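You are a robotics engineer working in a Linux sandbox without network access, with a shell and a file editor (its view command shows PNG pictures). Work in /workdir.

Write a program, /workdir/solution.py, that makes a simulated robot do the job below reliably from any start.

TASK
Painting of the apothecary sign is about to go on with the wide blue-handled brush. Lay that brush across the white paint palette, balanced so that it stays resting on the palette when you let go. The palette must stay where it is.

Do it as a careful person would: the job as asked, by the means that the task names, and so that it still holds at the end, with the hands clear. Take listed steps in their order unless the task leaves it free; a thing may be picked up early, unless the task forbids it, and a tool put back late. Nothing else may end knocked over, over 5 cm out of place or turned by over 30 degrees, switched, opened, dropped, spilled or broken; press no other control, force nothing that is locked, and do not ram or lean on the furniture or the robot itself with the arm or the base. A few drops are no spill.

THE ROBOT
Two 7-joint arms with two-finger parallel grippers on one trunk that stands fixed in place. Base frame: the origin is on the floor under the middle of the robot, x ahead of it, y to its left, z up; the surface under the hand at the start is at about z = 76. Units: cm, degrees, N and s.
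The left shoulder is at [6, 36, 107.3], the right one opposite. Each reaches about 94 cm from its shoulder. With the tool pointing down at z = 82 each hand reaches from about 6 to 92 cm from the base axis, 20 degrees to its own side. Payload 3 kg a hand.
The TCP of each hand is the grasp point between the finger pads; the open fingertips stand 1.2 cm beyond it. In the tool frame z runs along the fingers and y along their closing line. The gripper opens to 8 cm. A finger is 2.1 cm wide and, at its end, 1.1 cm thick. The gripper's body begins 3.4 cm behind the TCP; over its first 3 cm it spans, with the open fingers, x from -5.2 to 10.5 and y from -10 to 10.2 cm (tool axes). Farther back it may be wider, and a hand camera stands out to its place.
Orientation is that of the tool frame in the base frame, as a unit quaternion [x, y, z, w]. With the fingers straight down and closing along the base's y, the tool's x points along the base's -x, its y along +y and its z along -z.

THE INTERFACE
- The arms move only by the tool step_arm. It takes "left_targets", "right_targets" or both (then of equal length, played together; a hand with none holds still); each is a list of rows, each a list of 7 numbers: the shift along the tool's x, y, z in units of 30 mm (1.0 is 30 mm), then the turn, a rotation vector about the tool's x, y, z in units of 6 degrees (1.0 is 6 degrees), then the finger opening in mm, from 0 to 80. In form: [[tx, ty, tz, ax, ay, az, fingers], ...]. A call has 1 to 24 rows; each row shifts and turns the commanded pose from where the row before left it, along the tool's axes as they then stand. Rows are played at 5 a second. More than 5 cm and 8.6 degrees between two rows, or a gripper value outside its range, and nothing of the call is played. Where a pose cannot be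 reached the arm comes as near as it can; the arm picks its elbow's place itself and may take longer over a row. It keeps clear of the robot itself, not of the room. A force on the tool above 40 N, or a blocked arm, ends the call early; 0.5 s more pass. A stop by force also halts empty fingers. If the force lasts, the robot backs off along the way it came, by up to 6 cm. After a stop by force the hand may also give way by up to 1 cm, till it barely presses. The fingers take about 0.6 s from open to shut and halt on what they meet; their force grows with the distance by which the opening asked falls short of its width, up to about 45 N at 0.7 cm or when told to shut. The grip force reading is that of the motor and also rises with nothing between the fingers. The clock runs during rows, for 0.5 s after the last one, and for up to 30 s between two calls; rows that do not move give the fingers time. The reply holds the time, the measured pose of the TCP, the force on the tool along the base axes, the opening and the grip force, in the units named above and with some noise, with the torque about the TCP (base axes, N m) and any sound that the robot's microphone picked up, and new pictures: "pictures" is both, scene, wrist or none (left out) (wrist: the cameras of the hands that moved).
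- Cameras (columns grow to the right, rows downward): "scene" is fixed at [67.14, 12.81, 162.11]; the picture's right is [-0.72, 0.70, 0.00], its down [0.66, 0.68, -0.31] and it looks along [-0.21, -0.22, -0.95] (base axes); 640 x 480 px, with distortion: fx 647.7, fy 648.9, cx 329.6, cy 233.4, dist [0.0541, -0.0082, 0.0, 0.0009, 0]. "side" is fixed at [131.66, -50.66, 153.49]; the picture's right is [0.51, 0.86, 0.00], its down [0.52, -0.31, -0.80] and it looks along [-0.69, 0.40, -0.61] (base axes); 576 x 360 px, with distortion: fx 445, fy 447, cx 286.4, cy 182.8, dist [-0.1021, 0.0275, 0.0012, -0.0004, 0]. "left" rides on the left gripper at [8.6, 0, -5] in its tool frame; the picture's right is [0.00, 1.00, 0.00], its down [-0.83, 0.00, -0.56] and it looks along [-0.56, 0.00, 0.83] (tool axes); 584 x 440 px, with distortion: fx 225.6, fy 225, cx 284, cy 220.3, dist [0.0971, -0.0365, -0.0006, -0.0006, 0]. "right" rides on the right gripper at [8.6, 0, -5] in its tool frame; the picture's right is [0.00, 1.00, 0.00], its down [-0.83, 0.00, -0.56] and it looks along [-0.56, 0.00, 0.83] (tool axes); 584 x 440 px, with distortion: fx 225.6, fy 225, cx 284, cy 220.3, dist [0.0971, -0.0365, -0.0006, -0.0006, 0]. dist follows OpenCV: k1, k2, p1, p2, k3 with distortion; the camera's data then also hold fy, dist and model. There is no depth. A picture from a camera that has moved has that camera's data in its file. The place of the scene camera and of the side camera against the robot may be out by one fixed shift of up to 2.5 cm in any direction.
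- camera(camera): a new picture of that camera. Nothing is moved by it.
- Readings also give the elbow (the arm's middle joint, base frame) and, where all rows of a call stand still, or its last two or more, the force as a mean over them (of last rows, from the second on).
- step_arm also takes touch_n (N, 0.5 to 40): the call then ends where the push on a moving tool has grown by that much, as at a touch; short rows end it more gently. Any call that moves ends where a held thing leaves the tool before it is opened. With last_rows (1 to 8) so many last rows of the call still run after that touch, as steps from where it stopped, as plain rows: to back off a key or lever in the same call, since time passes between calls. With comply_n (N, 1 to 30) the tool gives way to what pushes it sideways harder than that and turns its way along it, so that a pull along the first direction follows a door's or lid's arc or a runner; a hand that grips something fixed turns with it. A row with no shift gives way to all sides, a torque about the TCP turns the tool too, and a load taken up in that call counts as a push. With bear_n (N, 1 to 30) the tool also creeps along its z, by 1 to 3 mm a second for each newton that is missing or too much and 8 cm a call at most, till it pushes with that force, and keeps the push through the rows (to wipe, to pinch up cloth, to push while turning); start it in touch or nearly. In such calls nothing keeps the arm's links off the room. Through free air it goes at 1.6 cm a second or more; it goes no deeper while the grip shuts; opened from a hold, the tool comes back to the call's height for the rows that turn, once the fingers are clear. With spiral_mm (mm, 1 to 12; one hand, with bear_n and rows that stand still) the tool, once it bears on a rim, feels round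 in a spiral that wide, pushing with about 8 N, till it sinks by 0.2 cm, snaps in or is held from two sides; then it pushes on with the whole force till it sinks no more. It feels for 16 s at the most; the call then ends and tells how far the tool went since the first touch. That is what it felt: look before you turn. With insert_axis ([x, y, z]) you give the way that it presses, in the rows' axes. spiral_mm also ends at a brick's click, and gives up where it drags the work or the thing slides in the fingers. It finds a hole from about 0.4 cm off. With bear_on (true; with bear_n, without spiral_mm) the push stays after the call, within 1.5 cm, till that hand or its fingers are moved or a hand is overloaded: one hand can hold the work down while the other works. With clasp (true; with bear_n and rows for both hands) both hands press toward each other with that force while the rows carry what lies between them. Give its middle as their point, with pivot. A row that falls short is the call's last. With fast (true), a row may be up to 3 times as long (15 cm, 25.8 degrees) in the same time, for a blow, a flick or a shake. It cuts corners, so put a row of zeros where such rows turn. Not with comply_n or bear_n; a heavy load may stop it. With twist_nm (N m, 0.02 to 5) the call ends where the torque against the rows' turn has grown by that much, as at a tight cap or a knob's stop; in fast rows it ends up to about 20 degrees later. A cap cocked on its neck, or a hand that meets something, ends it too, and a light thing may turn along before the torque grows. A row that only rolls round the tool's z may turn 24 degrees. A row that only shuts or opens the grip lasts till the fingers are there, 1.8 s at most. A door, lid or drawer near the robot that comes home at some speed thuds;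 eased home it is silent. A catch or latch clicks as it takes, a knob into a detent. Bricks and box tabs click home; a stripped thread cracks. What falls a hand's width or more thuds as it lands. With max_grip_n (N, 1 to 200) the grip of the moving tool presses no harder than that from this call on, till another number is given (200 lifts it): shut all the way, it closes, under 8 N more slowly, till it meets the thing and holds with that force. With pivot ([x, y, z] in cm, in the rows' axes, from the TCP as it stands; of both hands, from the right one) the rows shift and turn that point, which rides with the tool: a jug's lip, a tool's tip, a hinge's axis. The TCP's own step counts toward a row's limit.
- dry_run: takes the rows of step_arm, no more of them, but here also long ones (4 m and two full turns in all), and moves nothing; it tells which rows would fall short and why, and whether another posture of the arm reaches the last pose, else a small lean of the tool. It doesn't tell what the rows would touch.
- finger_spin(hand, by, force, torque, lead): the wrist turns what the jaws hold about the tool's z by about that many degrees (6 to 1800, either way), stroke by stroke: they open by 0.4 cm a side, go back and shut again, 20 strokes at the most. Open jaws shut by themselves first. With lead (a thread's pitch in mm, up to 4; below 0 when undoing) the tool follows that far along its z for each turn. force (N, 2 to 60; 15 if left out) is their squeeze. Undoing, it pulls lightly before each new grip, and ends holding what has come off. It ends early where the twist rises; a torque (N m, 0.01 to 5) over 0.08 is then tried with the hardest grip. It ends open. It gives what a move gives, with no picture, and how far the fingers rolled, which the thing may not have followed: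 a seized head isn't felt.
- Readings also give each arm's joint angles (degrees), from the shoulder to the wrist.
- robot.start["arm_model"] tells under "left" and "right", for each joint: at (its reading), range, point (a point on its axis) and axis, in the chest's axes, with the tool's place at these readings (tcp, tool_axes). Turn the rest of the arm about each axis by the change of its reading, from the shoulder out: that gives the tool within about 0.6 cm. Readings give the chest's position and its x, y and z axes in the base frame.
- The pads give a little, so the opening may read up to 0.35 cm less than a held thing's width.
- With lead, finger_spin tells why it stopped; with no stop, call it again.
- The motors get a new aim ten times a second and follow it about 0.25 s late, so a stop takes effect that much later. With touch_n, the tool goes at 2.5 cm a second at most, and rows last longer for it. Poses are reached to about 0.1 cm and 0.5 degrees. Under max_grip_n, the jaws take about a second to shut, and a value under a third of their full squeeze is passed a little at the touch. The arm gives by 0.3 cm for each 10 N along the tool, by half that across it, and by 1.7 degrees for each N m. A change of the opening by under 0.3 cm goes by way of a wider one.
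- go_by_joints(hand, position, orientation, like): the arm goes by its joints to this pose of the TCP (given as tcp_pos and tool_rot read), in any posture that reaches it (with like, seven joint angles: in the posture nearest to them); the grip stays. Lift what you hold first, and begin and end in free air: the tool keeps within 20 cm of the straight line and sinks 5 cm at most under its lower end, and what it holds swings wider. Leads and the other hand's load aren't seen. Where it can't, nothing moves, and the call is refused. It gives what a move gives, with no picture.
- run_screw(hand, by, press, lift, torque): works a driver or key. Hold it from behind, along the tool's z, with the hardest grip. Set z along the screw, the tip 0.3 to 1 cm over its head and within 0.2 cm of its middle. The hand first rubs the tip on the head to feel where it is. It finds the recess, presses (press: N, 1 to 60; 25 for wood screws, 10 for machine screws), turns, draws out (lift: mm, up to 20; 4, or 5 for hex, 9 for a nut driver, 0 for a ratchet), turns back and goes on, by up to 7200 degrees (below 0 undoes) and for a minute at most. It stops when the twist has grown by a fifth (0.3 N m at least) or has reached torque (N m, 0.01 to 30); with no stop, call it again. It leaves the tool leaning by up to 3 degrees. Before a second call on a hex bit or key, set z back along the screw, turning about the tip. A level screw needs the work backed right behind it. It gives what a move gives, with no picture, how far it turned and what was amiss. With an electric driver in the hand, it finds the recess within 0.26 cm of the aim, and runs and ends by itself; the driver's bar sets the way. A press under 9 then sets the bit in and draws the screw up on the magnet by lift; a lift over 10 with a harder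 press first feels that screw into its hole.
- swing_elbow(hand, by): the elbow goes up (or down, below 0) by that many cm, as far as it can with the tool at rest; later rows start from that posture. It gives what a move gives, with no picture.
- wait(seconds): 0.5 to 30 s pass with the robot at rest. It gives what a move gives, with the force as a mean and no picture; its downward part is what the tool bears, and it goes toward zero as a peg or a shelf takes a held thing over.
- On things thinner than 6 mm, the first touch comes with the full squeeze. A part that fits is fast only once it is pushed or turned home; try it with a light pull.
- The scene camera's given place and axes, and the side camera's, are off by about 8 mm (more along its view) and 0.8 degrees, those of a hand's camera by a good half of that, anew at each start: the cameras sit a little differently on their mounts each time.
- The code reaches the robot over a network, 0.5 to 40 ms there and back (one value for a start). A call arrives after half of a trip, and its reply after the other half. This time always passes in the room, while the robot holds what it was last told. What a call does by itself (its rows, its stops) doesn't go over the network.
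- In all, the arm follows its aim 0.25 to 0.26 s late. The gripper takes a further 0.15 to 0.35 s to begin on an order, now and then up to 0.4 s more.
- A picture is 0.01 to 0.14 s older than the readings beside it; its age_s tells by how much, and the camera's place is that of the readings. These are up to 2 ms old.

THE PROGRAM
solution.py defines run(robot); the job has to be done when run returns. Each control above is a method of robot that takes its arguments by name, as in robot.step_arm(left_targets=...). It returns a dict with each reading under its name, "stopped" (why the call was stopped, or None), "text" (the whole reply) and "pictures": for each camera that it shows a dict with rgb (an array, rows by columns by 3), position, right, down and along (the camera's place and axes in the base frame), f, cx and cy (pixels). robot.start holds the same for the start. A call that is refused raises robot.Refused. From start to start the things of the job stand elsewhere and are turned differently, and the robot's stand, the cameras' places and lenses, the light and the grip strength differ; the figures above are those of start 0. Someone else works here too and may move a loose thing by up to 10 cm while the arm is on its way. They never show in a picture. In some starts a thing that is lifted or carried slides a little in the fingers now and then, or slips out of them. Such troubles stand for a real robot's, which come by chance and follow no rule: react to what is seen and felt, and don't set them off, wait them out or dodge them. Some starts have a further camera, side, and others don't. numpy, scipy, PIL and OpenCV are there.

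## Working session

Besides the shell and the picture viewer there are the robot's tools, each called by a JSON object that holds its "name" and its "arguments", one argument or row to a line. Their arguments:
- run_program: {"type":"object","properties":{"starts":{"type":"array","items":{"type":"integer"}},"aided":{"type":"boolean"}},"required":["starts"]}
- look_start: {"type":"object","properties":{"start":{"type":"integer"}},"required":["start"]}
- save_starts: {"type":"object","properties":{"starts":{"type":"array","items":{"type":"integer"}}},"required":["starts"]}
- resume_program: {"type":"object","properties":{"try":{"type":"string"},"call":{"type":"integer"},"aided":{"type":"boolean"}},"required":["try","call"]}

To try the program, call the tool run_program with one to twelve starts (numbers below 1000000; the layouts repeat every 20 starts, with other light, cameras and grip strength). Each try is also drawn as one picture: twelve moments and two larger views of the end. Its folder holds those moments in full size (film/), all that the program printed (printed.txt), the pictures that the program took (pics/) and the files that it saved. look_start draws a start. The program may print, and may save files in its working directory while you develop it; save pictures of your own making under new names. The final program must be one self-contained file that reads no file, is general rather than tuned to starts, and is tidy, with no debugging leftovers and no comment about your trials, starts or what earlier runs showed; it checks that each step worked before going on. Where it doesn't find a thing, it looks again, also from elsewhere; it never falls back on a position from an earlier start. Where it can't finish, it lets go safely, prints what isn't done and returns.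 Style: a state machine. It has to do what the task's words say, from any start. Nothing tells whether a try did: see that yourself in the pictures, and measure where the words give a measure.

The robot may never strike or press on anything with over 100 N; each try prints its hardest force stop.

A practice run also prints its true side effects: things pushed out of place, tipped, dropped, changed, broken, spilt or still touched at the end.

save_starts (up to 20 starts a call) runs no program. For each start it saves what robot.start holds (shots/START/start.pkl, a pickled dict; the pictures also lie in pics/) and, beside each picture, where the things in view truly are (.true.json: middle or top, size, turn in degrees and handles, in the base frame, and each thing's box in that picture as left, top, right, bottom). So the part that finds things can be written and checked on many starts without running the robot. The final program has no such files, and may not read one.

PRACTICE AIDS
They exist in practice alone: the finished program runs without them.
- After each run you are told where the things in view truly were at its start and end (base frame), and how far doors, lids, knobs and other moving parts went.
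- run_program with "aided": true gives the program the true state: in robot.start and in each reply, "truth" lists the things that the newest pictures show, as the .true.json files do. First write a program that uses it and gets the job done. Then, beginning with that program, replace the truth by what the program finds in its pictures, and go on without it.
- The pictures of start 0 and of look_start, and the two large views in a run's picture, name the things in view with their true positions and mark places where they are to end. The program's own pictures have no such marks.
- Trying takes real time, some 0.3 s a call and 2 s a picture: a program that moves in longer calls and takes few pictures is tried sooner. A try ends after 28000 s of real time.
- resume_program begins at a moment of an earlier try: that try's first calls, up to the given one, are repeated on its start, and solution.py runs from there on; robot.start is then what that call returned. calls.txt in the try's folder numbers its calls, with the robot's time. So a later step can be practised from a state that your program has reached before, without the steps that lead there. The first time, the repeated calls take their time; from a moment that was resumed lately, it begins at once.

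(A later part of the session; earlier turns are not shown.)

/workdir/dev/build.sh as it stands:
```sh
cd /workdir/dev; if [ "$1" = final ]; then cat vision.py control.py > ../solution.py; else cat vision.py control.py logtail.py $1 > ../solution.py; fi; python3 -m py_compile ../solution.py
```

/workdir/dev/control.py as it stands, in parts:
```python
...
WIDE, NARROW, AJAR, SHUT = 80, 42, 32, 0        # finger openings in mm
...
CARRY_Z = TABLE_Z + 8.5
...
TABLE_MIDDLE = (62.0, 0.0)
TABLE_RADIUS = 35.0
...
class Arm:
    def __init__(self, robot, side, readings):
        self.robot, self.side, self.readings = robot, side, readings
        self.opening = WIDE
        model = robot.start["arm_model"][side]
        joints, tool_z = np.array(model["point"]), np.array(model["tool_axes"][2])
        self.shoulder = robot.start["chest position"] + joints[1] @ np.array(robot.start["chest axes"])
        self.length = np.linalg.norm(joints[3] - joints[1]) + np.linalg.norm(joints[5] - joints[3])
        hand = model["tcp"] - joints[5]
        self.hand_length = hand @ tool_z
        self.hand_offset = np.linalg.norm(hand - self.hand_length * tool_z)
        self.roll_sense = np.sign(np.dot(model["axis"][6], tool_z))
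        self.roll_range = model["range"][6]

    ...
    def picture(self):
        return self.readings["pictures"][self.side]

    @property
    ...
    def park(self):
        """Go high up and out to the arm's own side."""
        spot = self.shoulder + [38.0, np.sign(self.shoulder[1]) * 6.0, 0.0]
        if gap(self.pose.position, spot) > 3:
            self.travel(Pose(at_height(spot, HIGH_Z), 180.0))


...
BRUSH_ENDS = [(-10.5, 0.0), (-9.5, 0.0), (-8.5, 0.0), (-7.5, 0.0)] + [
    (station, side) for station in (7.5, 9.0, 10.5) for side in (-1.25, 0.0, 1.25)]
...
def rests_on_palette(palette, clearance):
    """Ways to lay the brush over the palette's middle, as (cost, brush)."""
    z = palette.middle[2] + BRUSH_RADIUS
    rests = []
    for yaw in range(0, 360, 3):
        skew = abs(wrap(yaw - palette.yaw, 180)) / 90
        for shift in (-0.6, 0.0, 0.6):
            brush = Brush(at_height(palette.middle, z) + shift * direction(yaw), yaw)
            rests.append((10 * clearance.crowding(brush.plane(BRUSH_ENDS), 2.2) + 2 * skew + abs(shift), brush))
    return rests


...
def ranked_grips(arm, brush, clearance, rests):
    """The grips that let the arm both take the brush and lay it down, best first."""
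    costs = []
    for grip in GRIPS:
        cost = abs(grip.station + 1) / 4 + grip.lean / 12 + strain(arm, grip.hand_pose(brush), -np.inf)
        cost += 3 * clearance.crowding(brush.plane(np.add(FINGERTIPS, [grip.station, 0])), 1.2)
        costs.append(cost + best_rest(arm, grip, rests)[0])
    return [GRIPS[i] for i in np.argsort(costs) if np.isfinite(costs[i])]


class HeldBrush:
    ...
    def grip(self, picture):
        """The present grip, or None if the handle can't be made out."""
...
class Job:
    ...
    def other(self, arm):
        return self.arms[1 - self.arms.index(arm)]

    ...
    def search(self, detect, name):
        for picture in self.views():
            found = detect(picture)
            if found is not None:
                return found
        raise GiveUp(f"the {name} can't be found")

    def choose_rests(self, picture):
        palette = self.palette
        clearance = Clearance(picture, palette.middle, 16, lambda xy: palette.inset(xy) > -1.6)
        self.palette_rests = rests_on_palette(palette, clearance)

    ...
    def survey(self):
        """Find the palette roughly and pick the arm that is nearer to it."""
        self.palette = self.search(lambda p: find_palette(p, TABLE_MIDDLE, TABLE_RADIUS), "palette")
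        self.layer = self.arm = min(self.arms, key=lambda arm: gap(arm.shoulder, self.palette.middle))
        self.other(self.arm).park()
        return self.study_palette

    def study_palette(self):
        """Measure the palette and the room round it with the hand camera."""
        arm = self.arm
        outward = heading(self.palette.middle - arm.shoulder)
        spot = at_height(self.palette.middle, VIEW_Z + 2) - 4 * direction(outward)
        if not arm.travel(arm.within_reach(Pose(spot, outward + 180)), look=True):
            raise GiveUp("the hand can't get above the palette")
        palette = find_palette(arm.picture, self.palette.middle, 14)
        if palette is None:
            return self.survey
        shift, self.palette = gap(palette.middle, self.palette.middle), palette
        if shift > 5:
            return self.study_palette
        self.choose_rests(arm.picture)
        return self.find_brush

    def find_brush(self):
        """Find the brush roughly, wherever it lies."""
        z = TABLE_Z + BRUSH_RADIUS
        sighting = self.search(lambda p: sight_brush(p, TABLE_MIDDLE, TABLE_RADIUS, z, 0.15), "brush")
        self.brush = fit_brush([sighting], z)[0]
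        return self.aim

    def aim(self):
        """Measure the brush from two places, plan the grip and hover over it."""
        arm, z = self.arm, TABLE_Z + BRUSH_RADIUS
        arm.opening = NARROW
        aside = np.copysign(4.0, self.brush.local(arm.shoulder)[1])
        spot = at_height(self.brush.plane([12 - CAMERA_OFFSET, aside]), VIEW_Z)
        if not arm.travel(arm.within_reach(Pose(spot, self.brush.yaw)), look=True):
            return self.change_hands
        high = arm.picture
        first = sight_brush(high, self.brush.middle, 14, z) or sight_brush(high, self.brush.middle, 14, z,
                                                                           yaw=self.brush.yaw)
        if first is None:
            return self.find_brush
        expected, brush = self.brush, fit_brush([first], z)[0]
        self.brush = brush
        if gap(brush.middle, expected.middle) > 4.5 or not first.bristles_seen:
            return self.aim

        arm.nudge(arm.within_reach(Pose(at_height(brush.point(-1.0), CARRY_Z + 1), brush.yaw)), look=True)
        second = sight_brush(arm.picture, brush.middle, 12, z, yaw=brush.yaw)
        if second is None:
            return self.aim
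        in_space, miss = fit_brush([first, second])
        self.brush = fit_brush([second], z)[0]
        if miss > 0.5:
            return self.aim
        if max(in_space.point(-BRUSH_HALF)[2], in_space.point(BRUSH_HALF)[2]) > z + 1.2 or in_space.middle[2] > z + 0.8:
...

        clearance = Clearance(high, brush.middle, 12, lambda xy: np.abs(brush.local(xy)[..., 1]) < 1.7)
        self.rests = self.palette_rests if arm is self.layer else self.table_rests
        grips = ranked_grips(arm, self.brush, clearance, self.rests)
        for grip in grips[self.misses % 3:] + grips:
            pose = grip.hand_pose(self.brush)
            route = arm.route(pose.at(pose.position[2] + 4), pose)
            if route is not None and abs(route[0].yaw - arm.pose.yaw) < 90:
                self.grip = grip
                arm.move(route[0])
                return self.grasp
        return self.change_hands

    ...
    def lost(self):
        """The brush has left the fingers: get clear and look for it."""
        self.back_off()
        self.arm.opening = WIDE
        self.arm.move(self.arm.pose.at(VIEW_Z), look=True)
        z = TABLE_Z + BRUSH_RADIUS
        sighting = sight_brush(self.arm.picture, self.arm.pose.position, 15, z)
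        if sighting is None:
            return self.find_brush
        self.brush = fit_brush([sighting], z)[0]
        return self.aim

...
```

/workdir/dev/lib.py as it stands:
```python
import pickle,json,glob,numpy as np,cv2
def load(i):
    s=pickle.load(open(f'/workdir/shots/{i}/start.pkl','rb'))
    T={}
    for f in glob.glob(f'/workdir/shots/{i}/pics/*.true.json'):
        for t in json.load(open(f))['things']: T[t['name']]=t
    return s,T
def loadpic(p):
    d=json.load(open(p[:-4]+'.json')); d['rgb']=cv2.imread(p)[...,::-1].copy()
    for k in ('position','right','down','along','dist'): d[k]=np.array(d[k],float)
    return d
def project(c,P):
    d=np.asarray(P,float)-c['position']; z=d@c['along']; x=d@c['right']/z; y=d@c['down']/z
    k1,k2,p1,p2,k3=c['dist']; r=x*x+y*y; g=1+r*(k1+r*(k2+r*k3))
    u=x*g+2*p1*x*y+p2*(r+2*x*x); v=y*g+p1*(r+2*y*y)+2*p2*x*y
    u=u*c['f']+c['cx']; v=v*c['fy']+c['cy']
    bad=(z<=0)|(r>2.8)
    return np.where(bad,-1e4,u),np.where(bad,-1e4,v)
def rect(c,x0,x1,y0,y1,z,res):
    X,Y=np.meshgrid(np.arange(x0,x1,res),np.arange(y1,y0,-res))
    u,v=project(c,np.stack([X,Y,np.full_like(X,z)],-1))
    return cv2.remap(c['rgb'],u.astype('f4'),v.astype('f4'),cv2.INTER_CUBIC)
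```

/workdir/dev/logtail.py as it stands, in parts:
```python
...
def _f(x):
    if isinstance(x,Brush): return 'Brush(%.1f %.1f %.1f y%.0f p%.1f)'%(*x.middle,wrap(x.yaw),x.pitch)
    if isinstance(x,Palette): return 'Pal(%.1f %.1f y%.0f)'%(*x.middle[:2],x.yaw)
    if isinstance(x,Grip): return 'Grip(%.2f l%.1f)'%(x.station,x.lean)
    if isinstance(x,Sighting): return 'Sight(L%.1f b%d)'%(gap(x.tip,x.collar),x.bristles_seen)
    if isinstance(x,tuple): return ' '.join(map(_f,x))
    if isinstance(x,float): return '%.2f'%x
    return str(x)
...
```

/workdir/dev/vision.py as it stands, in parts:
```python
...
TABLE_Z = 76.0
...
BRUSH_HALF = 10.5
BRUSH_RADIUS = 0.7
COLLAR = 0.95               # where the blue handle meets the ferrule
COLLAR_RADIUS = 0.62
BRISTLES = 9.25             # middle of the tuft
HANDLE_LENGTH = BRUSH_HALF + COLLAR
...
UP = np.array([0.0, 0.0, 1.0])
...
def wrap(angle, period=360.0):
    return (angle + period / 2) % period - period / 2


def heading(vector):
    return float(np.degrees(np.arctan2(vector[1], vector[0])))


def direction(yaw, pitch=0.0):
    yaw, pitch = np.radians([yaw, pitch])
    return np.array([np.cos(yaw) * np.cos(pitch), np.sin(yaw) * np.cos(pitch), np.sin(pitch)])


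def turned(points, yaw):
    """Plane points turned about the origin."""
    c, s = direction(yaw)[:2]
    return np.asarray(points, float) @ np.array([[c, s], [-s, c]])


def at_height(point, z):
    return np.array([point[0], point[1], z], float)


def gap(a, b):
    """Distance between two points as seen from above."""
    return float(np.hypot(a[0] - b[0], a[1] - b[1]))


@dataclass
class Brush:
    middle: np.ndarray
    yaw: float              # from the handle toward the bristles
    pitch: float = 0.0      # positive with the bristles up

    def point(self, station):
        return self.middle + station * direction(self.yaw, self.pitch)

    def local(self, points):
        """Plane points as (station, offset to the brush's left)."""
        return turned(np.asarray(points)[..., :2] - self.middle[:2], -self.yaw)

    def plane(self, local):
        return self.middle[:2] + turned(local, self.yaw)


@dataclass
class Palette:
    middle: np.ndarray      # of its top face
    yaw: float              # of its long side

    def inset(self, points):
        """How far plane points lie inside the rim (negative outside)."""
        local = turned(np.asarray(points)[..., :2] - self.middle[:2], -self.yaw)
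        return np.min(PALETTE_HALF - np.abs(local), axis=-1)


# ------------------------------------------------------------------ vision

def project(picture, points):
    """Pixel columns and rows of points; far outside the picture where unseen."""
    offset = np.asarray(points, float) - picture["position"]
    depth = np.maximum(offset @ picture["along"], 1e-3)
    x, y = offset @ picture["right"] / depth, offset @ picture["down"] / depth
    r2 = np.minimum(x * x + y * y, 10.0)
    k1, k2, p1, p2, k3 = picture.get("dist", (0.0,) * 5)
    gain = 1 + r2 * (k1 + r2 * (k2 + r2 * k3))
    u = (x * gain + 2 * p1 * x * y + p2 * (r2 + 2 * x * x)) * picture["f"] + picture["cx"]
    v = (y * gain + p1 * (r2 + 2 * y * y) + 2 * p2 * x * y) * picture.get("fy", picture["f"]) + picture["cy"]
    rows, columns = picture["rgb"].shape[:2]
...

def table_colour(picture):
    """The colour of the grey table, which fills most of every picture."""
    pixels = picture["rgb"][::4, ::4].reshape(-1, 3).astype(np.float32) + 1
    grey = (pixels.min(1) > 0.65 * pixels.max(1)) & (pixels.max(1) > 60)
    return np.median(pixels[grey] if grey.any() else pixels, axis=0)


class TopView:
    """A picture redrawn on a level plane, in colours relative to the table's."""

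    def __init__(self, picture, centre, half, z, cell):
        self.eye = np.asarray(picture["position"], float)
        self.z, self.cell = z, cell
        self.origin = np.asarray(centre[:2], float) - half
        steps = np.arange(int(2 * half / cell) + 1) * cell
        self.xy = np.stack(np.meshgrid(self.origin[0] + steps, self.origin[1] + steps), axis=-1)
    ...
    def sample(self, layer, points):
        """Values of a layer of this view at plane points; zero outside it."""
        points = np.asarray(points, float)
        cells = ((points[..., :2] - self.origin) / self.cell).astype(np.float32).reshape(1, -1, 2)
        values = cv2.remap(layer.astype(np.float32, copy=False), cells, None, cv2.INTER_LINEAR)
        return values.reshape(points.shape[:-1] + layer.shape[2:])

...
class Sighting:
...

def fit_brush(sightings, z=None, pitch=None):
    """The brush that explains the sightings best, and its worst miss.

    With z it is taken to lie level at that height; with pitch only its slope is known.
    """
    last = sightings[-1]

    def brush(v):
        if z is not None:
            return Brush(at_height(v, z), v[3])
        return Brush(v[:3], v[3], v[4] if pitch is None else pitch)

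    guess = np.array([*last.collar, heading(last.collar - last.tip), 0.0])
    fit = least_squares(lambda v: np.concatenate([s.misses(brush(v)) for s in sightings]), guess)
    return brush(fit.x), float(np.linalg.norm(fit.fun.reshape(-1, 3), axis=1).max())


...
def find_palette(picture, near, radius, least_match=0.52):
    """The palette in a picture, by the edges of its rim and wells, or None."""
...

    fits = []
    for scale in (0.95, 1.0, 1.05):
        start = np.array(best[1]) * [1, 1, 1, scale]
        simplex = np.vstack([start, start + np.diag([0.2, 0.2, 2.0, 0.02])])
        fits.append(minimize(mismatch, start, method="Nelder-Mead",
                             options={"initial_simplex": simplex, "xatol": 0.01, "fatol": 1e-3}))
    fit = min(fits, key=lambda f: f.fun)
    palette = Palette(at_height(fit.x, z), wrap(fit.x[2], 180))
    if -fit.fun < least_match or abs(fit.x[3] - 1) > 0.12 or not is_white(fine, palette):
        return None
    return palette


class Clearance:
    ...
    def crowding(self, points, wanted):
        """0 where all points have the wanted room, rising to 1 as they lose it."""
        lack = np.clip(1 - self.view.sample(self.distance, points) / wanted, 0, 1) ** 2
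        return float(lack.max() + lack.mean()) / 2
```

```bash
cd /workdir/dev; ls ../runs/005_start4/pics | grep right.png | head -8 | tr '\n' ' '; ls ../runs/005_start1/pics | grep right.png | tr '\n' ' '; cat > m1.py <<'E'
from lib import *; from vision import *
import glob
f4=sorted(glob.glob('../runs/005_start4/pics/*right.png')); f1=sorted(glob.glob('../runs/005_start1/pics/*right.png'))
rows=[]
for f,c,yaw in [(f4[2],(53.3,-2),175),(f4[3],(53.3,-2),175),(f4[4],(53.3,-2),175),(f1[-11],(50.2,-2.4),-88),(f1[-10],(50.2,-2.4),-88),(f1[-8],(50.2,-2.4),-88)]:
    pic=loadpic(f); a,b=np.meshgrid(np.arange(-14,13,0.04),np.arange(2.5,-2.5,-0.04))
    xy=np.array(c)+turned(np.dstack([a,b]),yaw); u,v=project(pic,np.dstack([xy,np.full(a.shape,76.7)]))
    im=cv2.remap(pic['rgb'].astype('f4')/table_colour(pic),u.astype('f4'),v.astype('f4'),cv2.INTER_LINEAR)
    r,g,bl=np.moveaxis(im,2,0); m=np.clip((np.log((bl+.04)/(r+.04)))*200,0,255)
    mask=(bl-r>0.09)&(bl+.04>1.45*(r+.04))&(g>r)
    A=np.clip(im*130,0,255).astype('u1')[...,::-1].copy(); B=np.dstack([m,m,m]).astype('u1'); B[mask,0]=0
    for I in (A,B):
        for s in (-10.5,0.95,8,10.5): cv2.line(I,(int((s+14)/.04),0),(int((s+14)/.04),25),(0,0,255))
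    rows.append(np.hstack([A,B])); print(f,table_colour(pic),im[62,[100,120,200,300]].round(2).tolist())
cv2.imwrite('a.png',np.vstack(rows))
E
python3 m1.py
```

```text
000_right.png 007_right.png 016_right.png 017_right.png 022_right.png 028_right.png 030_right.png 035_right.png 000_right.png 007_right.png 010_right.png 011_right.png 016_right.png 018_right.png 024_right.png 026_right.png 027_right.png 032_right.png 034_right.png 035_right.png 036_right.png 039_right.png 040_right.png 042_right.png 046_right.png 047_right.png ../runs/005_start4/pics/016_right.png [138. 157. 178.] [[0.6399999856948853, 0.6800000071525574, 0.75], [0.47999998927116394, 0.5400000214576721, 0.6499999761581421], [0.4000000059604645, 0.5199999809265137, 0.699999988079071], [0.6000000238418579, 0.7200000286102295, 0.9100000262260437]]
../runs/005_start4/pics/017_right.png [132. 152. 173.] [[0.46000000834465027, 0.550000011920929, 0.7099999785423279], [0.4699999988079071, 0.5699999928474426, 0.7300000190734863], [0.6899999976158142, 0.7900000214576721, 0.949999988079071], [0.7799999713897705, 0.8899999856948853, 1.100000023841858]]
../runs/005_start4/pics/022_right.png [109. 123. 140.] [[0.699999988079071, 0.7799999713897705, 0.8999999761581421], [0.6899999976158142, 0.7699999809265137, 0.8899999856948853], [0.7200000286102295, 0.8100000023841858, 0.9800000190734863], [0.6299999952316284, 0.75, 0.9800000190734863]]
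../runs/005_start1/pics/026_right.png [132. 135. 139.] [[0.800000011920929, 0.8299999833106995, 0.8500000238418579], [0.7599999904632568, 0.7900000214576721, 0.8199999928474426], [0.4699999988079071, 0.5400000214576721, 0.6499999761581421], [0.27000001072883606, 0.38999998569488525, 0.5600000023841858]]
../runs/005_start1/pics/027_right.png [143. 148. 153.] [[0.7099999785423279, 0.7200000286102295, 0.75], [0.6100000143051147, 0.6399999856948853, 0.699999988079071], [0.2800000011920929, 0.4000000059604645, 0.5799999833106995], [0.25, 0.38999998569488525, 0.5799999833106995]]
../runs/005_start1/pics/034_right.png [140. 145. 151.] [[0.6299999952316284, 0.6399999856948853, 0.6399999856948853], [0.5799999833106995, 0.5899999737739563, 0.6200000047683716], [0.1899999976158142, 0.25999999046325684, 0.3700000047683716], [0.23999999463558197, 0.4000000059604645, 0.5699999928474426]]
```

View /workdir/dev/a.png

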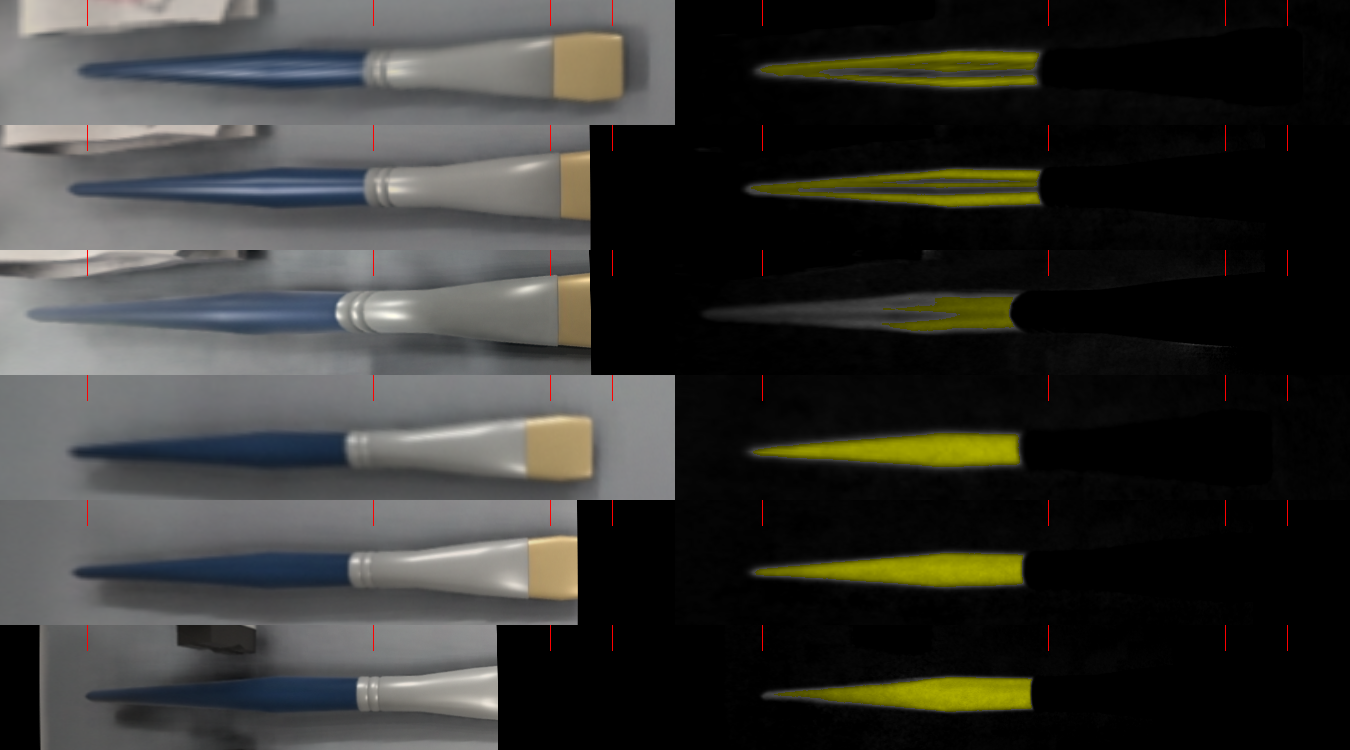

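```bash
cd /workdir/dev; python3 - <<'E'
s=open('vision.py').read()
a=s.index('def table_colour'); b=s.index('class TopView')
s=s[:a]+'''def table_colour(picture):
    """The colour of the table: the bluish grey that fills most of every picture."""
    small = cv2.resize(picture["rgb"], None, fx=0.125, fy=0.125, interpolation=cv2.INTER_AREA)
    pixels = small.reshape(-1, 3).astype(np.float32) + 1
    grey = (pixels.min(1) > 0.6 * pixels.max(1)) & (pixels.max(1) > 50)
    if grey.any():
        pixels = pixels[grey]
    blueness = pixels[:, 2] / pixels[:, 0]
    low, high = np.percentile(blueness, [45, 80])
    pixels = pixels[(blueness >= low) & (blueness <= high)]
    return pixels.mean(0)


'''+s[b:]
a=s.index('@dataclass\nclass Sighting'); b=s.index('def fit_brush')
s=s[:a]+'''@dataclass
class Sighting:
    """Marks on the brush, given as points on their lines of sight."""
    eye: np.ndarray
    tip: np.ndarray
    collar: np.ndarray
    bristles: np.ndarray | None

    def misses(self, brush):
        """Offsets of a supposed brush from the lines of sight, across and along it."""
        axis = direction(brush.yaw, brush.pitch)
        outward = self.eye - brush.middle - ((self.eye - brush.middle) @ axis) * axis
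        outward /= np.linalg.norm(outward)
        across = np.cross(axis, outward)
        misses = []
        for seen, station, radius, trust in ((self.tip, -BRUSH_HALF, 0.0, 0.4),
                                             (self.collar, COLLAR, COLLAR_RADIUS, 1.0),
                                             (self.bristles, BRISTLES, 0.2, 1.0)):
            if seen is not None:
                sight = (seen - self.eye) / np.linalg.norm(seen - self.eye)
                miss = np.cross(brush.point(station) + radius * outward - self.eye, sight)
                misses += [miss @ np.cross(sight, across), trust * (miss @ across)]
        return np.array(misses)


def handle_shapes(view, least_blue):
    """The long, slender blue patches of a view, as [thin end, thick end]."""
    red, green, blue = np.moveaxis(view.rgb, 2, 0)
    mask = view.valid & (blue - red > least_blue) & (blue > 1.12 * red) & (green > red)
    count, labels, stats, _ = cv2.connectedComponentsWithStats(mask.astype(np.uint8))
    for label in range(1, count):
        if not 4.0 < stats[label, cv2.CC_STAT_AREA] * view.cell ** 2 < 45.0:
            continue
        points = view.xy[labels == label]
        centre = points.mean(0)
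        axis, normal = np.linalg.svd(points - centre, full_matrices=False)[2]
        along, across = (points - centre) @ axis, (points - centre) @ normal
        core = along[np.abs(across) < 0.2]
        if len(core) < 20 or not 8.0 < np.ptp(core) < 18.0 or across.std() > 0.08 * np.ptp(core):
            continue
        ends = [centre + core.min() * axis, centre + core.max() * axis]
        if view.sample(view.valid, [ends[0] - 0.3 * axis, ends[1] + 0.3 * axis]).min() > 0.9:
            yield ends if core.max() < -core.min() else ends[::-1]


def find_bristles(view, tip, collar):
    """The middle of the tan tuft that this handle points at, or None."""
    red, green, blue = np.moveaxis(view.rgb, 2, 0)
    local = turned(view.xy - collar, -heading(collar - tip)) * HANDLE_LENGTH / gap(tip, collar)
    window = (np.abs(local[..., 0] + COLLAR - BRISTLES) < 4.5) & (np.abs(local[..., 1]) < 2.4)
    tan = window & view.valid & (red - blue > 0.16) & (red > 1.2 * blue) & (green > 1.08 * blue) & (red > green)
    count, labels, stats, _ = cv2.connectedComponentsWithStats(tan.astype(np.uint8))
    if count < 2:
        return None
    tuft = labels == 1 + np.argmax(stats[1:, cv2.CC_STAT_AREA])
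    rim = cv2.dilate(tuft.astype(np.uint8), np.ones((3, 3), np.uint8)).astype(bool)
    if not 2.5 < tuft.sum() * view.cell ** 2 < 14.0 or not view.valid[rim].all():
        return None
    return view.xy[tuft].mean(0)


def sight_brush(picture, near, radius, z, cell=0.1, yaw=None):
    """The brush in a picture, or None.

    It is known by its bristles or, should they be out of view, by its expected yaw.
    """
    view = TopView(picture, near, radius + BRUSH_HALF + 2, z, cell)
    for least_blue in (0.07, 0.13):
        for thin, thick in handle_shapes(view, least_blue):
            for tip, collar in ((thin, thick), (thick, thin)):
                if yaw is not None and abs(wrap(heading(collar - tip) - yaw)) > 30:
                    continue
                bristles = find_bristles(view, tip, collar)
                if bristles is not None:
                    return Sighting(view.eye, at_height(tip, z), at_height(collar, z), at_height(bristles, z))
                if yaw is not None:
                    return Sighting(view.eye, at_height(tip, z), at_height(collar, z), None)
    return None


'''+s[b:]
s=s.replace("float(np.linalg.norm(fit.fun.reshape(-1, 3), axis=1).max())","float(np.abs(fit.fun).max())")
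s=s.replace('''    yaw: float              # of its long side
''','''    yaw: float              # of its long side
    scale: float            # its size as seen over its true size
''').replace("wrap(fit.x[2], 180))","wrap(fit.x[2], 180), fit.x[3])").replace("abs(fit.x[3] - 1) > 0.12","abs(palette.scale - 1) > 0.12")
open('vision.py','w').write(s)

s=open('control.py').read()
s=s.replace('''        return self.readings["pictures"][self.side]
''','''        """The newest picture of the hand camera, its place corrected."""
        picture = self.readings["pictures"][self.side]
        return dict(picture, position=picture["position"] + self.camera_error * UP)
''').replace('''        self.opening = WIDE
        model''','''        self.opening = WIDE
        self.camera_error = 0.0     # how much higher the hand camera is than it says
        model''')
s=s.replace('''        self.other(self.arm).park()
        return self.study_palette
''','''        self.other(self.arm).park()
        self.locate_brush()
        return self.study_palette
''')
s=s.replace('''        self.choose_rests(arm.picture)
        return self.find_brush
''','''        height = arm.picture["position"][2] - palette.middle[2]
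        arm.camera_error += height / palette.scale - height
        self.palette = find_palette(arm.picture, palette.middle, 3) or palette
        self.choose_rests(arm.picture)
        return self.aim
''')
s=s.replace('''        """Find the brush roughly, wherever it lies."""
        z = TABLE_Z + BRUSH_RADIUS
        sighting = self.search(lambda p: sight_brush(p, TABLE_MIDDLE, TABLE_RADIUS, z, 0.15), "brush")
        self.brush = fit_brush([sighting], z)[0]
''','''        self.locate_brush()
''').replace('''    def choose_rests(self''','''    def locate_brush(self):
        """Find the brush roughly, wherever it lies."""
        z = TABLE_Z + BRUSH_RADIUS
        sighting = self.search(lambda p: sight_brush(p, TABLE_MIDDLE, TABLE_RADIUS, z, 0.15), "brush")
        self.brush = fit_brush([sighting], z)[0]

    def choose_rests(self''')
s=s.replace("not first.bristles_seen","first.bristles is None").replace("aside = np.copysign(4.0,","aside = np.copysign(9.0,").replace("arm.opening = NARROW\n        aside","arm.opening = WIDE\n        aside")
s=s.replace("self.grip = grip\n                arm.move","self.grip, arm.opening = grip, NARROW\n                arm.move")
s=s.replace("at_height(brush.point(-1.0), CARRY_Z + 1)","at_height(brush.point(2.0), CARRY_Z + 1)")
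s=s.replace("10 * clearance.crowding(brush.plane(BRUSH_ENDS), 2.2)","8 * clearance.crowding(brush.plane(BRUSH_ENDS), 1.8)").replace("abs(grip.station + 1) / 4 + grip.lean / 12","abs(grip.station + 1) / 3 + grip.lean / 8")
open('control.py','w').write(s)
s=open('logtail.py').read()
s=s.replace("x.bristles_seen","x.bristles is not None").replace("'Pal(%.1f %.1f y%.0f)'%(*x.middle[:2],x.yaw)","'Pal(%.1f %.1f y%.0f s%.3f)'%(*x.middle[:2],x.yaw,x.scale)")
open('logtail.py','w').write(s)
E
sh build.sh; cat > t1.py <<'E'
from lib import load
from vision import *
import sys,time,collections
E=collections.defaultdict(list)
for i in map(int,sys.argv[1:]):
    s,T=load(i); b=T['varnish brush']
    for c,pic in s['pictures'].items():
        sg=sight_brush(pic,(62,0),35,76.7,0.15)
        if sg:
            B,m=fit_brush([sg],76.7); e=B.middle-b['centre']; E[c].append([*e[:2],wrap(B.yaw-b['yaw']),gap(sg.tip,sg.collar),m])
            if np.hypot(*e[:2])>4.5 or abs(E[c][-1][2])>5: print('bad',i,c,E[c][-1])
        elif c=='scene': print('miss',i)
for c,v in E.items(): print(c,len(v),np.mean(v,0).round(2),np.std(v,0).round(2))
E
python3 t1.py $(seq 0 39)
```

```text
scene 40 [-0.25  0.28  0.16 11.5   0.11] [1.44 1.4  0.53 0.17 0.06]
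side 40 [-1.5   0.29  0.2  11.56  0.13] [1.14 1.41 0.45 0.61 0.04]
right 22 [ 0.09 -0.22 -0.04 11.38  0.11] [0.38 0.59 0.54 0.55 0.05]
left 22 [-7.000e-02 -2.200e-01  1.000e-02  1.127e+01  1.000e-01] [0.34 0.39 0.37 0.32 0.05]
```

{"name": "run_program", "arguments": {
  "starts": [4,22,23,25,26,27,28,29],
  "aided": true
}}

```text
start 4: the program ran to its end; ended at 208 s after 143 calls; force stops 0; side effects: none; picture: runs/006_start4/film.png
truly, at the start (base frame, cm): varnish brush middle [53.3, -2.0, 76.7], turned 175.0 degrees; paint palette middle [74.3, -8.8, 76.6], turned -90.0 degrees; tube cap middle [49.8, 19.2, 78.4], turned 93.0 degrees; lamp black paint tube middle [58.1, 19.6, 77.3], turned 93.0 degrees; tube cap middle [50.3, 29.5, 78.4], turned 87.0 degrees; antique gold paint tube middle [58.6, 29.0, 77.3], turned 87.0 degrees; tube cap middle [49.3, 36.3, 78.4], turned 92.0 degrees; apothecary sign middle [68.6, -36.1, 76.6], turned -90.0 degrees; copper paint tube middle [57.6, 36.7, 77.3], turned 92.0 degrees; felt sheet middle [71.1, -36.7, 76.1]; terry rag middle [60.7, -12.0, 76.9]; tube cap middle [49.8, 45.0, 78.4], turned 90.0 degrees; flat paint brush middle [53.8, -54.6, 76.7], turned 63.0 degrees; olive green paint tube middle [58.1, 45.0, 77.3], turned 90.0 degrees; tube cap middle [57.7, -57.5, 78.4], turned 92.0 degrees; felt scrap middle [79.0, 3.7, 77.2]
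truly, at the end (base frame, cm): varnish brush middle [53.3, -2.0, 76.7], turned 175.0 degrees; paint palette middle [74.3, -8.8, 76.6], turned -90.0 degrees; tube cap middle [49.8, 45.0, 78.4], turned 90.0 degrees; tube cap middle [49.3, 36.3, 78.4], turned 92.0 degrees; tube cap middle [50.3, 29.5, 78.4], turned 87.0 degrees; olive green paint tube middle [58.1, 45.0, 77.3], turned 90.0 degrees; copper paint tube middle [57.6, 36.7, 77.3], turned 92.0 degrees; flat paint brush middle [53.8, -54.6, 76.7], turned 63.0 degrees; antique gold paint tube middle [58.6, 29.0, 77.3], turned 87.0 degrees; tube cap middle [57.7, -57.5, 78.4], turned 92.0 degrees; tube cap middle [49.8, 19.2, 78.4], turned 93.0 degrees; apothecary sign middle [68.6, -36.1, 76.6], turned -90.0 degrees; pearl grey paint tube middle [66.0, -57.3, 77.3], turned 92.0 degrees; lamp black paint tube middle [58.1, 19.6, 77.3], turned 93.0 degrees; felt sheet middle [71.1, -36.7, 76.1]
Not done: the brush is not known to rest on the palette; the step 'aim' keeps failing.

start 22: the program ran to its end; ended at 71 s after 42 calls; force stops 0; side effects: none; picture: runs/006_start22/film.png
truly, at the start (base frame, cm): varnish brush middle [48.2, -6.9, 76.7], turned -87.0 degrees; paint palette middle [74.3, -13.8, 76.6], turned -90.0 degrees; apothecary sign middle [68.6, -41.1, 76.6], turned -90.0 degrees; lamp black paint tube middle [58.1, 14.6, 77.3], turned 93.0 degrees; antique gold paint tube middle [58.6, 24.0, 77.3], turned 87.0 degrees; tube cap middle [49.8, 14.2, 78.4], turned 93.0 degrees; tube cap middle [50.3, 24.5, 78.4], turned 87.0 degrees; terry rag middle [60.7, -17.0, 76.9]; felt sheet middle [71.0, -41.7, 76.1]; copper paint tube middle [57.6, 31.7, 77.3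], turned 92.0 degrees; tube cap middle [49.3, 31.3, 78.4], turned 92.0 degrees; olive green paint tube middle [58.1, 40.0, 77.3], turned 90.0 degrees; tube cap middle [49.8, 40.0, 78.4], turned 90.0 degrees; flat paint brush middle [53.8, -59.6, 76.7], turned 63.0 degrees; detail brush middle [78.0, 31.0, 76.3], turned -86.0 degrees; letter o middle [84.3, -44.1, 76.2], turned -90.0 degrees
truly, at the end (base frame, cm): varnish brush middle [75.2, -14.5, 77.9], turned -39.0 degrees; paint palette middle [74.3, -13.8, 76.6], turned -90.0 degrees; tube cap middle [49.8, 40.0, 78.4], turned 90.0 degrees; tube cap middle [49.3, 31.3, 78.4], turned 92.0 degrees; olive green paint tube middle [58.1, 40.0, 77.3], turned 90.0 degrees; copper paint tube middle [57.6, 31.7, 77.3], turned 92.0 degrees; tube cap middle [50.3, 24.5, 78.4], turned 87.0 degrees; flat paint brush middle [53.8, -59.6, 76.7], turned 63.0 degrees; antique gold paint tube middle [58.6, 24.0, 77.3], turned 87.0 degrees; tube cap middle [57.7, -62.5, 78.4], turned 92.0 degrees; apothecary sign middle [68.6, -41.1, 76.6], turned -90.0 degrees; tube cap middle [49.8, 14.2, 78.4], turned 93.0 degrees; felt sheet middle [71.0, -41.7, 76.1]; pearl grey paint tube middle [66.0, -62.3, 77.3], turned 92.0 degrees; lamp black paint tube middle [58.1, 14.6, 77.3], turned 93.0 degrees; terry rag middle [60.7, -17.0, 76.9]
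Done: the brush rests across the palette.

start 23: the program ran to its end; ended at 52 s after 28 calls; force stops 0; side effects: none; picture: runs/006_start23/film.png
truly, at the start (base frame, cm): varnish brush middle [56.6, 9.7, 76.7], turned -169.0 degrees; paint palette middle [79.3, -8.8, 76.6], turned -90.0 degrees; tube cap middle [55.3, 29.5, 78.4], turned 87.0 degrees; antique gold paint tube middle [63.6, 29.0, 77.3], turned 87.0 degrees; tube cap middle [54.3, 36.3, 78.4], turned 92.0 degrees; tube cap middle [54.8, 19.2, 78.4], turned 93.0 degrees; copper paint tube middle [62.6, 36.7, 77.3], turned 92.0 degrees; lamp black paint tube middle [63.1, 19.6, 77.3], turned 93.0 degrees; tube cap middle [54.8, 45.0, 78.4], turned 90.0 degrees; olive green paint tube middle [63.1, 45.0, 77.3], turned 90.0 degrees; terry rag middle [65.7, -12.0, 76.9]; apothecary sign middle [73.6, -36.1, 76.6], turned -90.0 degrees; detail brush middle [83.0, 36.0, 76.3], turned -86.0 degrees; felt sheet middle [76.1, -36.7, 76.1]; lattice medallion middle [92.1, -20.3, 76.2], turned -90.0 degrees; letter y middle [93.6, -23.1, 76.2], turned -90.0 degrees
truly, at the end (base frame, cm): varnish brush middle [78.7, -8.4, 77.9], turned -39.0 degrees; paint palette middle [79.2, -8.7, 76.6], turned -90.0 degrees; tube cap middle [54.8, 45.0, 78.4], turned 90.0 degrees; tube cap middle [54.3, 36.3, 78.4], turned 92.0 degrees; tube cap middle [55.3, 29.5, 78.4], turned 87.0 degrees; olive green paint tube middle [63.1, 45.0, 77.3], turned 90.0 degrees; copper paint tube middle [62.6, 36.7, 77.3], turned 92.0 degrees; flat paint brush middle [58.8, -54.6, 76.7], turned 63.0 degrees; antique gold paint tube middle [63.6, 29.0, 77.3], turned 87.0 degrees; tube cap middle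 [62.7, -57.5, 78.4], turned 92.0 degrees; tube cap middle [54.8, 19.2, 78.4], turned 93.0 degrees; lamp black paint tube middle [63.1, 19.6, 77.3], turned 93.0 degrees; apothecary sign middle [73.6, -36.1, 76.6], turned -90.0 degrees; pearl grey paint tube middle [71.0, -57.3, 77.3], turned 92.0 degrees; felt sheet middle [76.1, -36.7, 76.1]
Done: the brush rests across the palette.

start 25: the program ran to its end; ended at 217 s after 142 calls; force stops 0; side effects: none; picture: runs/006_start25/film.png
truly, at the start (base frame, cm): varnish brush middle [54.0, -7.2, 76.7], turned -67.0 degrees; paint palette middle [79.3, -8.8, 76.6], turned -90.0 degrees; lamp black paint tube middle [63.1, 19.6, 77.3], turned 93.0 degrees; tube cap middle [54.8, 19.2, 78.4], turned 93.0 degrees; antique gold paint tube middle [63.6, 29.0, 77.3], turned 87.0 degrees; tube cap middle [55.3, 29.5, 78.4], turned 87.0 degrees; felt scrap middle [84.0, 3.6, 77.2]; terry rag middle [65.7, -12.0, 76.9]; copper paint tube middle [62.6, 36.7, 77.3], turned 92.0 degrees; tube cap middle [54.3, 36.3, 78.4], turned 92.0 degrees; flat paint brush middle [58.8, -54.6, 76.7], turned 63.0 degrees; apothecary sign middle [73.6, -36.1, 76.6], turned -90.0 degrees; tube cap middle [62.7, -57.5, 78.4], turned 92.0 degrees; detail brush middle [83.0, 36.0, 76.3], turned -86.0 degrees; dragonfly middle [90.8, -5.0, 76.2], turned -90.0 degrees; felt sheet middle [76.0, -36.7, 76.1]
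truly, at the end (base frame, cm): varnish brush middle [81.1, -9.3, 77.9], turned -39.0 degrees; paint palette middle [79.3, -8.8, 76.6], turned -90.0 degrees; tube cap middle [54.8, 45.0, 78.4], turned 90.0 degrees; tube cap middle [54.3, 36.3, 78.4], turned 92.0 degrees; tube cap middle [55.3, 29.5, 78.4], turned 87.0 degrees; olive green paint tube middle [63.1, 45.0, 77.3], turned 90.0 degrees; copper paint tube middle [62.6, 36.7, 77.3], turned 92.0 degrees; flat paint brush middle [58.8, -54.6, 76.7], turned 63.0 degrees; antique gold paint tube middle [63.6, 29.0, 77.3], turned 87.0 degrees; tube cap middle [62.7, -57.5, 78.4], turned 92.0 degrees; tube cap middle [54.8, 19.2, 78.4], turned 93.0 degrees; lamp black paint tube middle [63.1, 19.6, 77.3], turned 93.0 degrees; apothecary sign middle [73.6, -36.1, 76.6], turned -90.0 degrees; pearl grey paint tube middle [71.0, -57.3, 77.3], turned 92.0 degrees; felt sheet middle [76.0, -36.7, 76.1]
Done: the brush rests across the palette.

start 26: the program ran to its end; ended at 217 s after 145 calls; force stops 3, the hardest at 40 N; side effects: none; picture: runs/006_start26/film.png
truly, at the start (base frame, cm): varnish brush middle [48.6, -6.8, 76.7], turned 65.0 degrees; paint palette middle [74.3, -13.8, 76.6], turned -90.0 degrees; lamp black paint tube middle [58.1, 14.6, 77.3], turned 93.0 degrees; tube cap middle [49.8, 14.2, 78.4], turned 93.0 degrees; antique gold paint tube middle [58.6, 24.0, 77.3], turned 87.0 degrees; tube cap middle [50.3, 24.5, 78.4], turned 87.0 degrees; copper paint tube middle [57.6, 31.7, 77.3], turned 92.0 degrees; tube cap middle [49.3, 31.3, 78.4], turned 92.0 degrees; felt scrap middle [79.0, -1.4, 77.2]; terry rag middle [60.7, -17.0, 76.9]; apothecary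 sign middle [68.6, -41.1, 76.6], turned -90.0 degrees; felt sheet middle [71.0, -41.7, 76.1]; detail brush middle [78.0, 31.0, 76.3], turned -86.0 degrees; olive green paint tube middle [58.1, 40.0, 77.3], turned 90.0 degrees; tube cap middle [49.8, 40.0, 78.4], turned 90.0 degrees; flat paint brush middle [53.8, -59.6, 76.7], turned 63.0 degrees
truly, at the end (base frame, cm): varnish brush middle [48.6, -6.8, 76.7], turned 65.0 degrees; paint palette middle [74.3, -13.8, 76.6], turned -90.0 degrees; tube cap middle [49.8, 40.0, 78.4], turned 90.0 degrees; tube cap middle [49.3, 31.3, 78.4], turned 92.0 degrees; olive green paint tube middle [58.1, 40.0, 77.3], turned 90.0 degrees; copper paint tube middle [57.6, 31.7, 77.3], turned 92.0 degrees; tube cap middle [50.3, 24.5, 78.4], turned 87.0 degrees; flat paint brush middle [53.8, -59.6, 76.7], turned 63.0 degrees; antique gold paint tube middle [58.6, 24.0, 77.3], turned 87.0 degrees; tube cap middle [57.7, -62.5, 78.4], turned 92.0 degrees; apothecary sign middle [68.6, -41.1, 76.6], turned -90.0 degrees; tube cap middle [49.8, 14.2, 78.4], turned 93.0 degrees; felt sheet middle [71.0, -41.7, 76.1]; pearl grey paint tube middle [66.0, -62.3, 77.3], turned 92.0 degrees; lamp black paint tube middle [58.1, 14.6, 77.3], turned 93.0 degrees; terry rag middle [60.7, -17.0, 76.9]
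Not done: the brush is not known to rest on the palette; the step 'aim' keeps failing.

start 27: the program ran to its end; ended at 219 s after 146 calls; force stops 1, the hardest at 40 N; side effects: none; picture: runs/006_start27/film.png
truly, at the start (base frame, cm): varnish brush middle [62.4, 9.0, 76.7], turned 42.0 degrees; paint palette middle [79.3, -3.8, 76.6], turned -90.0 degrees; tube cap middle [54.8, 24.2, 78.4], turned 93.0 degrees; terry rag middle [65.7, -7.0, 76.9]; apothecary sign middle [73.6, -31.1, 76.6], turned -90.0 degrees; lamp black paint tube middle [63.1, 24.6, 77.3], turned 93.0 degrees; tube cap middle [55.3, 34.5, 78.4], turned 87.0 degrees; felt sheet middle [76.0, -31.7, 76.1]; antique gold paint tube middle [63.6, 34.0, 77.3], turned 87.0 degrees; tube cap middle [54.3, 41.3, 78.4], turned 92.0 degrees; flat paint brush middle [58.8, -49.6, 76.7], turned 63.0 degrees; copper paint tube middle [62.6, 41.7, 77.3], turned 92.0 degrees; tube cap middle [62.7, -52.5, 78.4], turned 92.0 degrees; letter o middle [90.4, -32.5, 76.2], turned -90.0 degrees; lattice medallion middle [92.1, -15.4, 76.2], turned -90.0 degrees; tube cap middle [54.8, 50.0, 78.4], turned 90.0 degrees
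truly, at the end (base frame, cm): varnish brush middle [62.4, 9.0, 76.7], turned 42.0 degrees; paint palette middle [79.3, -3.8, 76.6], turned -90.0 degrees; tube cap middle [54.3, 41.3, 78.4], turned 92.0 degrees; tube cap middle [55.3, 34.5, 78.4], turned 87.0 degrees; tube cap middle [54.8, 50.0, 78.4], turned 90.0 degrees; flat paint brush middle [58.8, -49.6, 76.7], turned 63.0 degrees; copper paint tube middle [62.6, 41.7, 77.3], turned 92.0 degrees; tube cap middle [54.8, 24.2, 78.4], turned 93.0 degrees; tube cap middle [62.7, -52.5, 78.4], turned 92.0 degrees; olive green paint tube middle [63.1, 50.0, 77.3], turned 90.0 degrees; antique gold paint tube middle [63.6, 34.0, 77.3], turned 87.0 degrees; lamp black paint tube middle [63.1, 24.6, 77.3], turned 93.0 degrees; pearl grey paint tube middle [71.0, -52.3, 77.3], turned 92.0 degrees; apothecary sign middle [73.6, -31.1, 76.6], turned -90.0 degrees; felt sheet middle [76.0, -31.7, 76.1]
Not done: the brush is not known to rest on the palette; the step 'aim' keeps failing.

start 28: the program ran to its end; ended at 214 s after 145 calls; force stops 1, the hardest at 40 N; side effects: none; picture: runs/006_start28/film.png
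truly, at the start (base frame, cm): varnish brush middle [55.4, -3.8, 76.7], turned 11.0 degrees; paint palette middle [81.0, -15.4, 76.6], turned 85.0 degrees; lamp black paint tube middle [63.1, 14.6, 77.3], turned 93.0 degrees; antique gold paint tube middle [63.6, 24.0, 77.3], turned 87.0 degrees; tube cap middle [54.8, 14.2, 78.4], turned 93.0 degrees; tube cap middle [55.3, 24.5, 78.4], turned 87.0 degrees; copper paint tube middle [62.6, 31.7, 77.3], turned 92.0 degrees; tube cap middle [54.3, 31.3, 78.4], turned 92.0 degrees; terry rag middle [65.7, -17.0, 76.9]; detail brush middle [83.0, 31.0, 76.3], turned -86.0 degrees; olive green paint tube middle [63.1, 40.0, 77.3], turned 90.0 degrees; apothecary sign middle [73.6, -41.1, 76.6], turned -90.0 degrees; felt scrap middle [84.0, -1.4, 77.2]; tube cap middle [54.8, 40.0, 78.4], turned 90.0 degrees; felt sheet middle [76.0, -41.7, 76.1]; mixing cup middle [97.0, 15.0, 79.5], turned -90.0 degrees
truly, at the end (base frame, cm): varnish brush middle [55.4, -3.8, 76.7], turned 11.0 degrees; paint palette middle [81.0, -15.4, 76.6], turned 85.0 degrees; tube cap middle [54.8, 40.0, 78.4], turned 90.0 degrees; tube cap middle [54.3, 31.3, 78.4], turned 92.0 degrees; olive green paint tube middle [63.1, 40.0, 77.3], turned 90.0 degrees; tube cap middle [55.3, 24.5, 78.4], turned 87.0 degrees; copper paint tube middle [62.6, 31.7, 77.3], turned 92.0 degrees; flat paint brush middle [58.8, -59.6, 76.7], turned 63.0 degrees; antique gold paint tube middle [63.6, 24.0, 77.3], turned 87.0 degrees; tube cap middle [62.7, -62.5, 78.4], turned 92.0 degrees; tube cap middle [54.8, 14.2, 78.4], turned 93.0 degrees; apothecary sign middle [73.6, -41.1, 76.6], turned -90.0 degrees; lamp black paint tube middle [63.1, 14.6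, 77.3], turned 93.0 degrees; pearl grey paint tube middle [71.0, -62.3, 77.3], turned 92.0 degrees; felt sheet middle [76.0, -41.7, 76.1]; terry rag middle [65.7, -17.0, 76.9]
Not done: the brush is not known to rest on the palette; the step 'aim' keeps failing.

start 29: the program ran to its end; ended at 210 s after 143 calls; force stops 0; side effects: none; picture: runs/006_start29/film.png
truly, at the start (base frame, cm): varnish brush middle [59.0, 4.0, 76.7], turned -74.0 degrees; paint palette middle [84.3, -8.8, 76.6], turned -90.0 degrees; tube cap middle [59.8, 19.2, 78.4], turned 93.0 degrees; tube cap middle [60.3, 29.5, 78.4], turned 87.0 degrees; tube cap middle [59.3, 36.3, 78.4], turned 92.0 degrees; lamp black paint tube middle [68.1, 19.6, 77.3], turned 93.0 degrees; antique gold paint tube middle [68.6, 29.0, 77.3], turned 87.0 degrees; copper paint tube middle [67.6, 36.6, 77.3], turned 92.0 degrees; tube cap middle [59.8, 45.0, 78.4], turned 90.0 degrees; terry rag middle [70.7, -12.0, 76.9]; olive green paint tube middle [68.1, 45.0, 77.3], turned 90.0 degrees; apothecary sign middle [78.6, -36.1, 76.6], turned -90.0 degrees; flat paint brush middle [63.8, -54.6, 76.7], turned 63.0 degrees; felt sheet middle [81.0, -36.7, 76.1]
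truly, at the end (base frame, cm): varnish brush middle [59.0, 4.0, 76.7], turned -74.0 degrees; paint palette middle [84.3, -8.8, 76.6], turned -90.0 degrees; tube cap middle [59.8, 45.0, 78.4], turned 90.0 degrees; tube cap middle [59.3, 36.3, 78.4], turned 92.0 degrees; tube cap middle [60.3, 29.5, 78.4], turned 87.0 degrees; copper paint tube middle [67.6, 36.6, 77.3], turned 92.0 degrees; olive green paint tube middle [68.1, 45.0, 77.3], turned 90.0 degrees; flat paint brush middle [63.8, -54.6, 76.7], turned 63.0 degrees; antique gold paint tube middle [68.6, 29.0, 77.3], turned 87.0 degrees; tube cap middle [59.8, 19.2, 78.4], turned 93.0 degrees; tube cap middle [67.7, -57.5, 78.4], turned 92.0 degrees; lamp black paint tube middle [68.1, 19.6, 77.3], turned 93.0 degrees; pearl grey paint tube middle [76.0, -57.3, 77.3], turned 92.0 degrees; apothecary sign middle [78.6, -36.1, 76.6], turned -90.0 degrees
Not done: the brush is not known to rest on the palette; the step 'aim' keeps failing.
```

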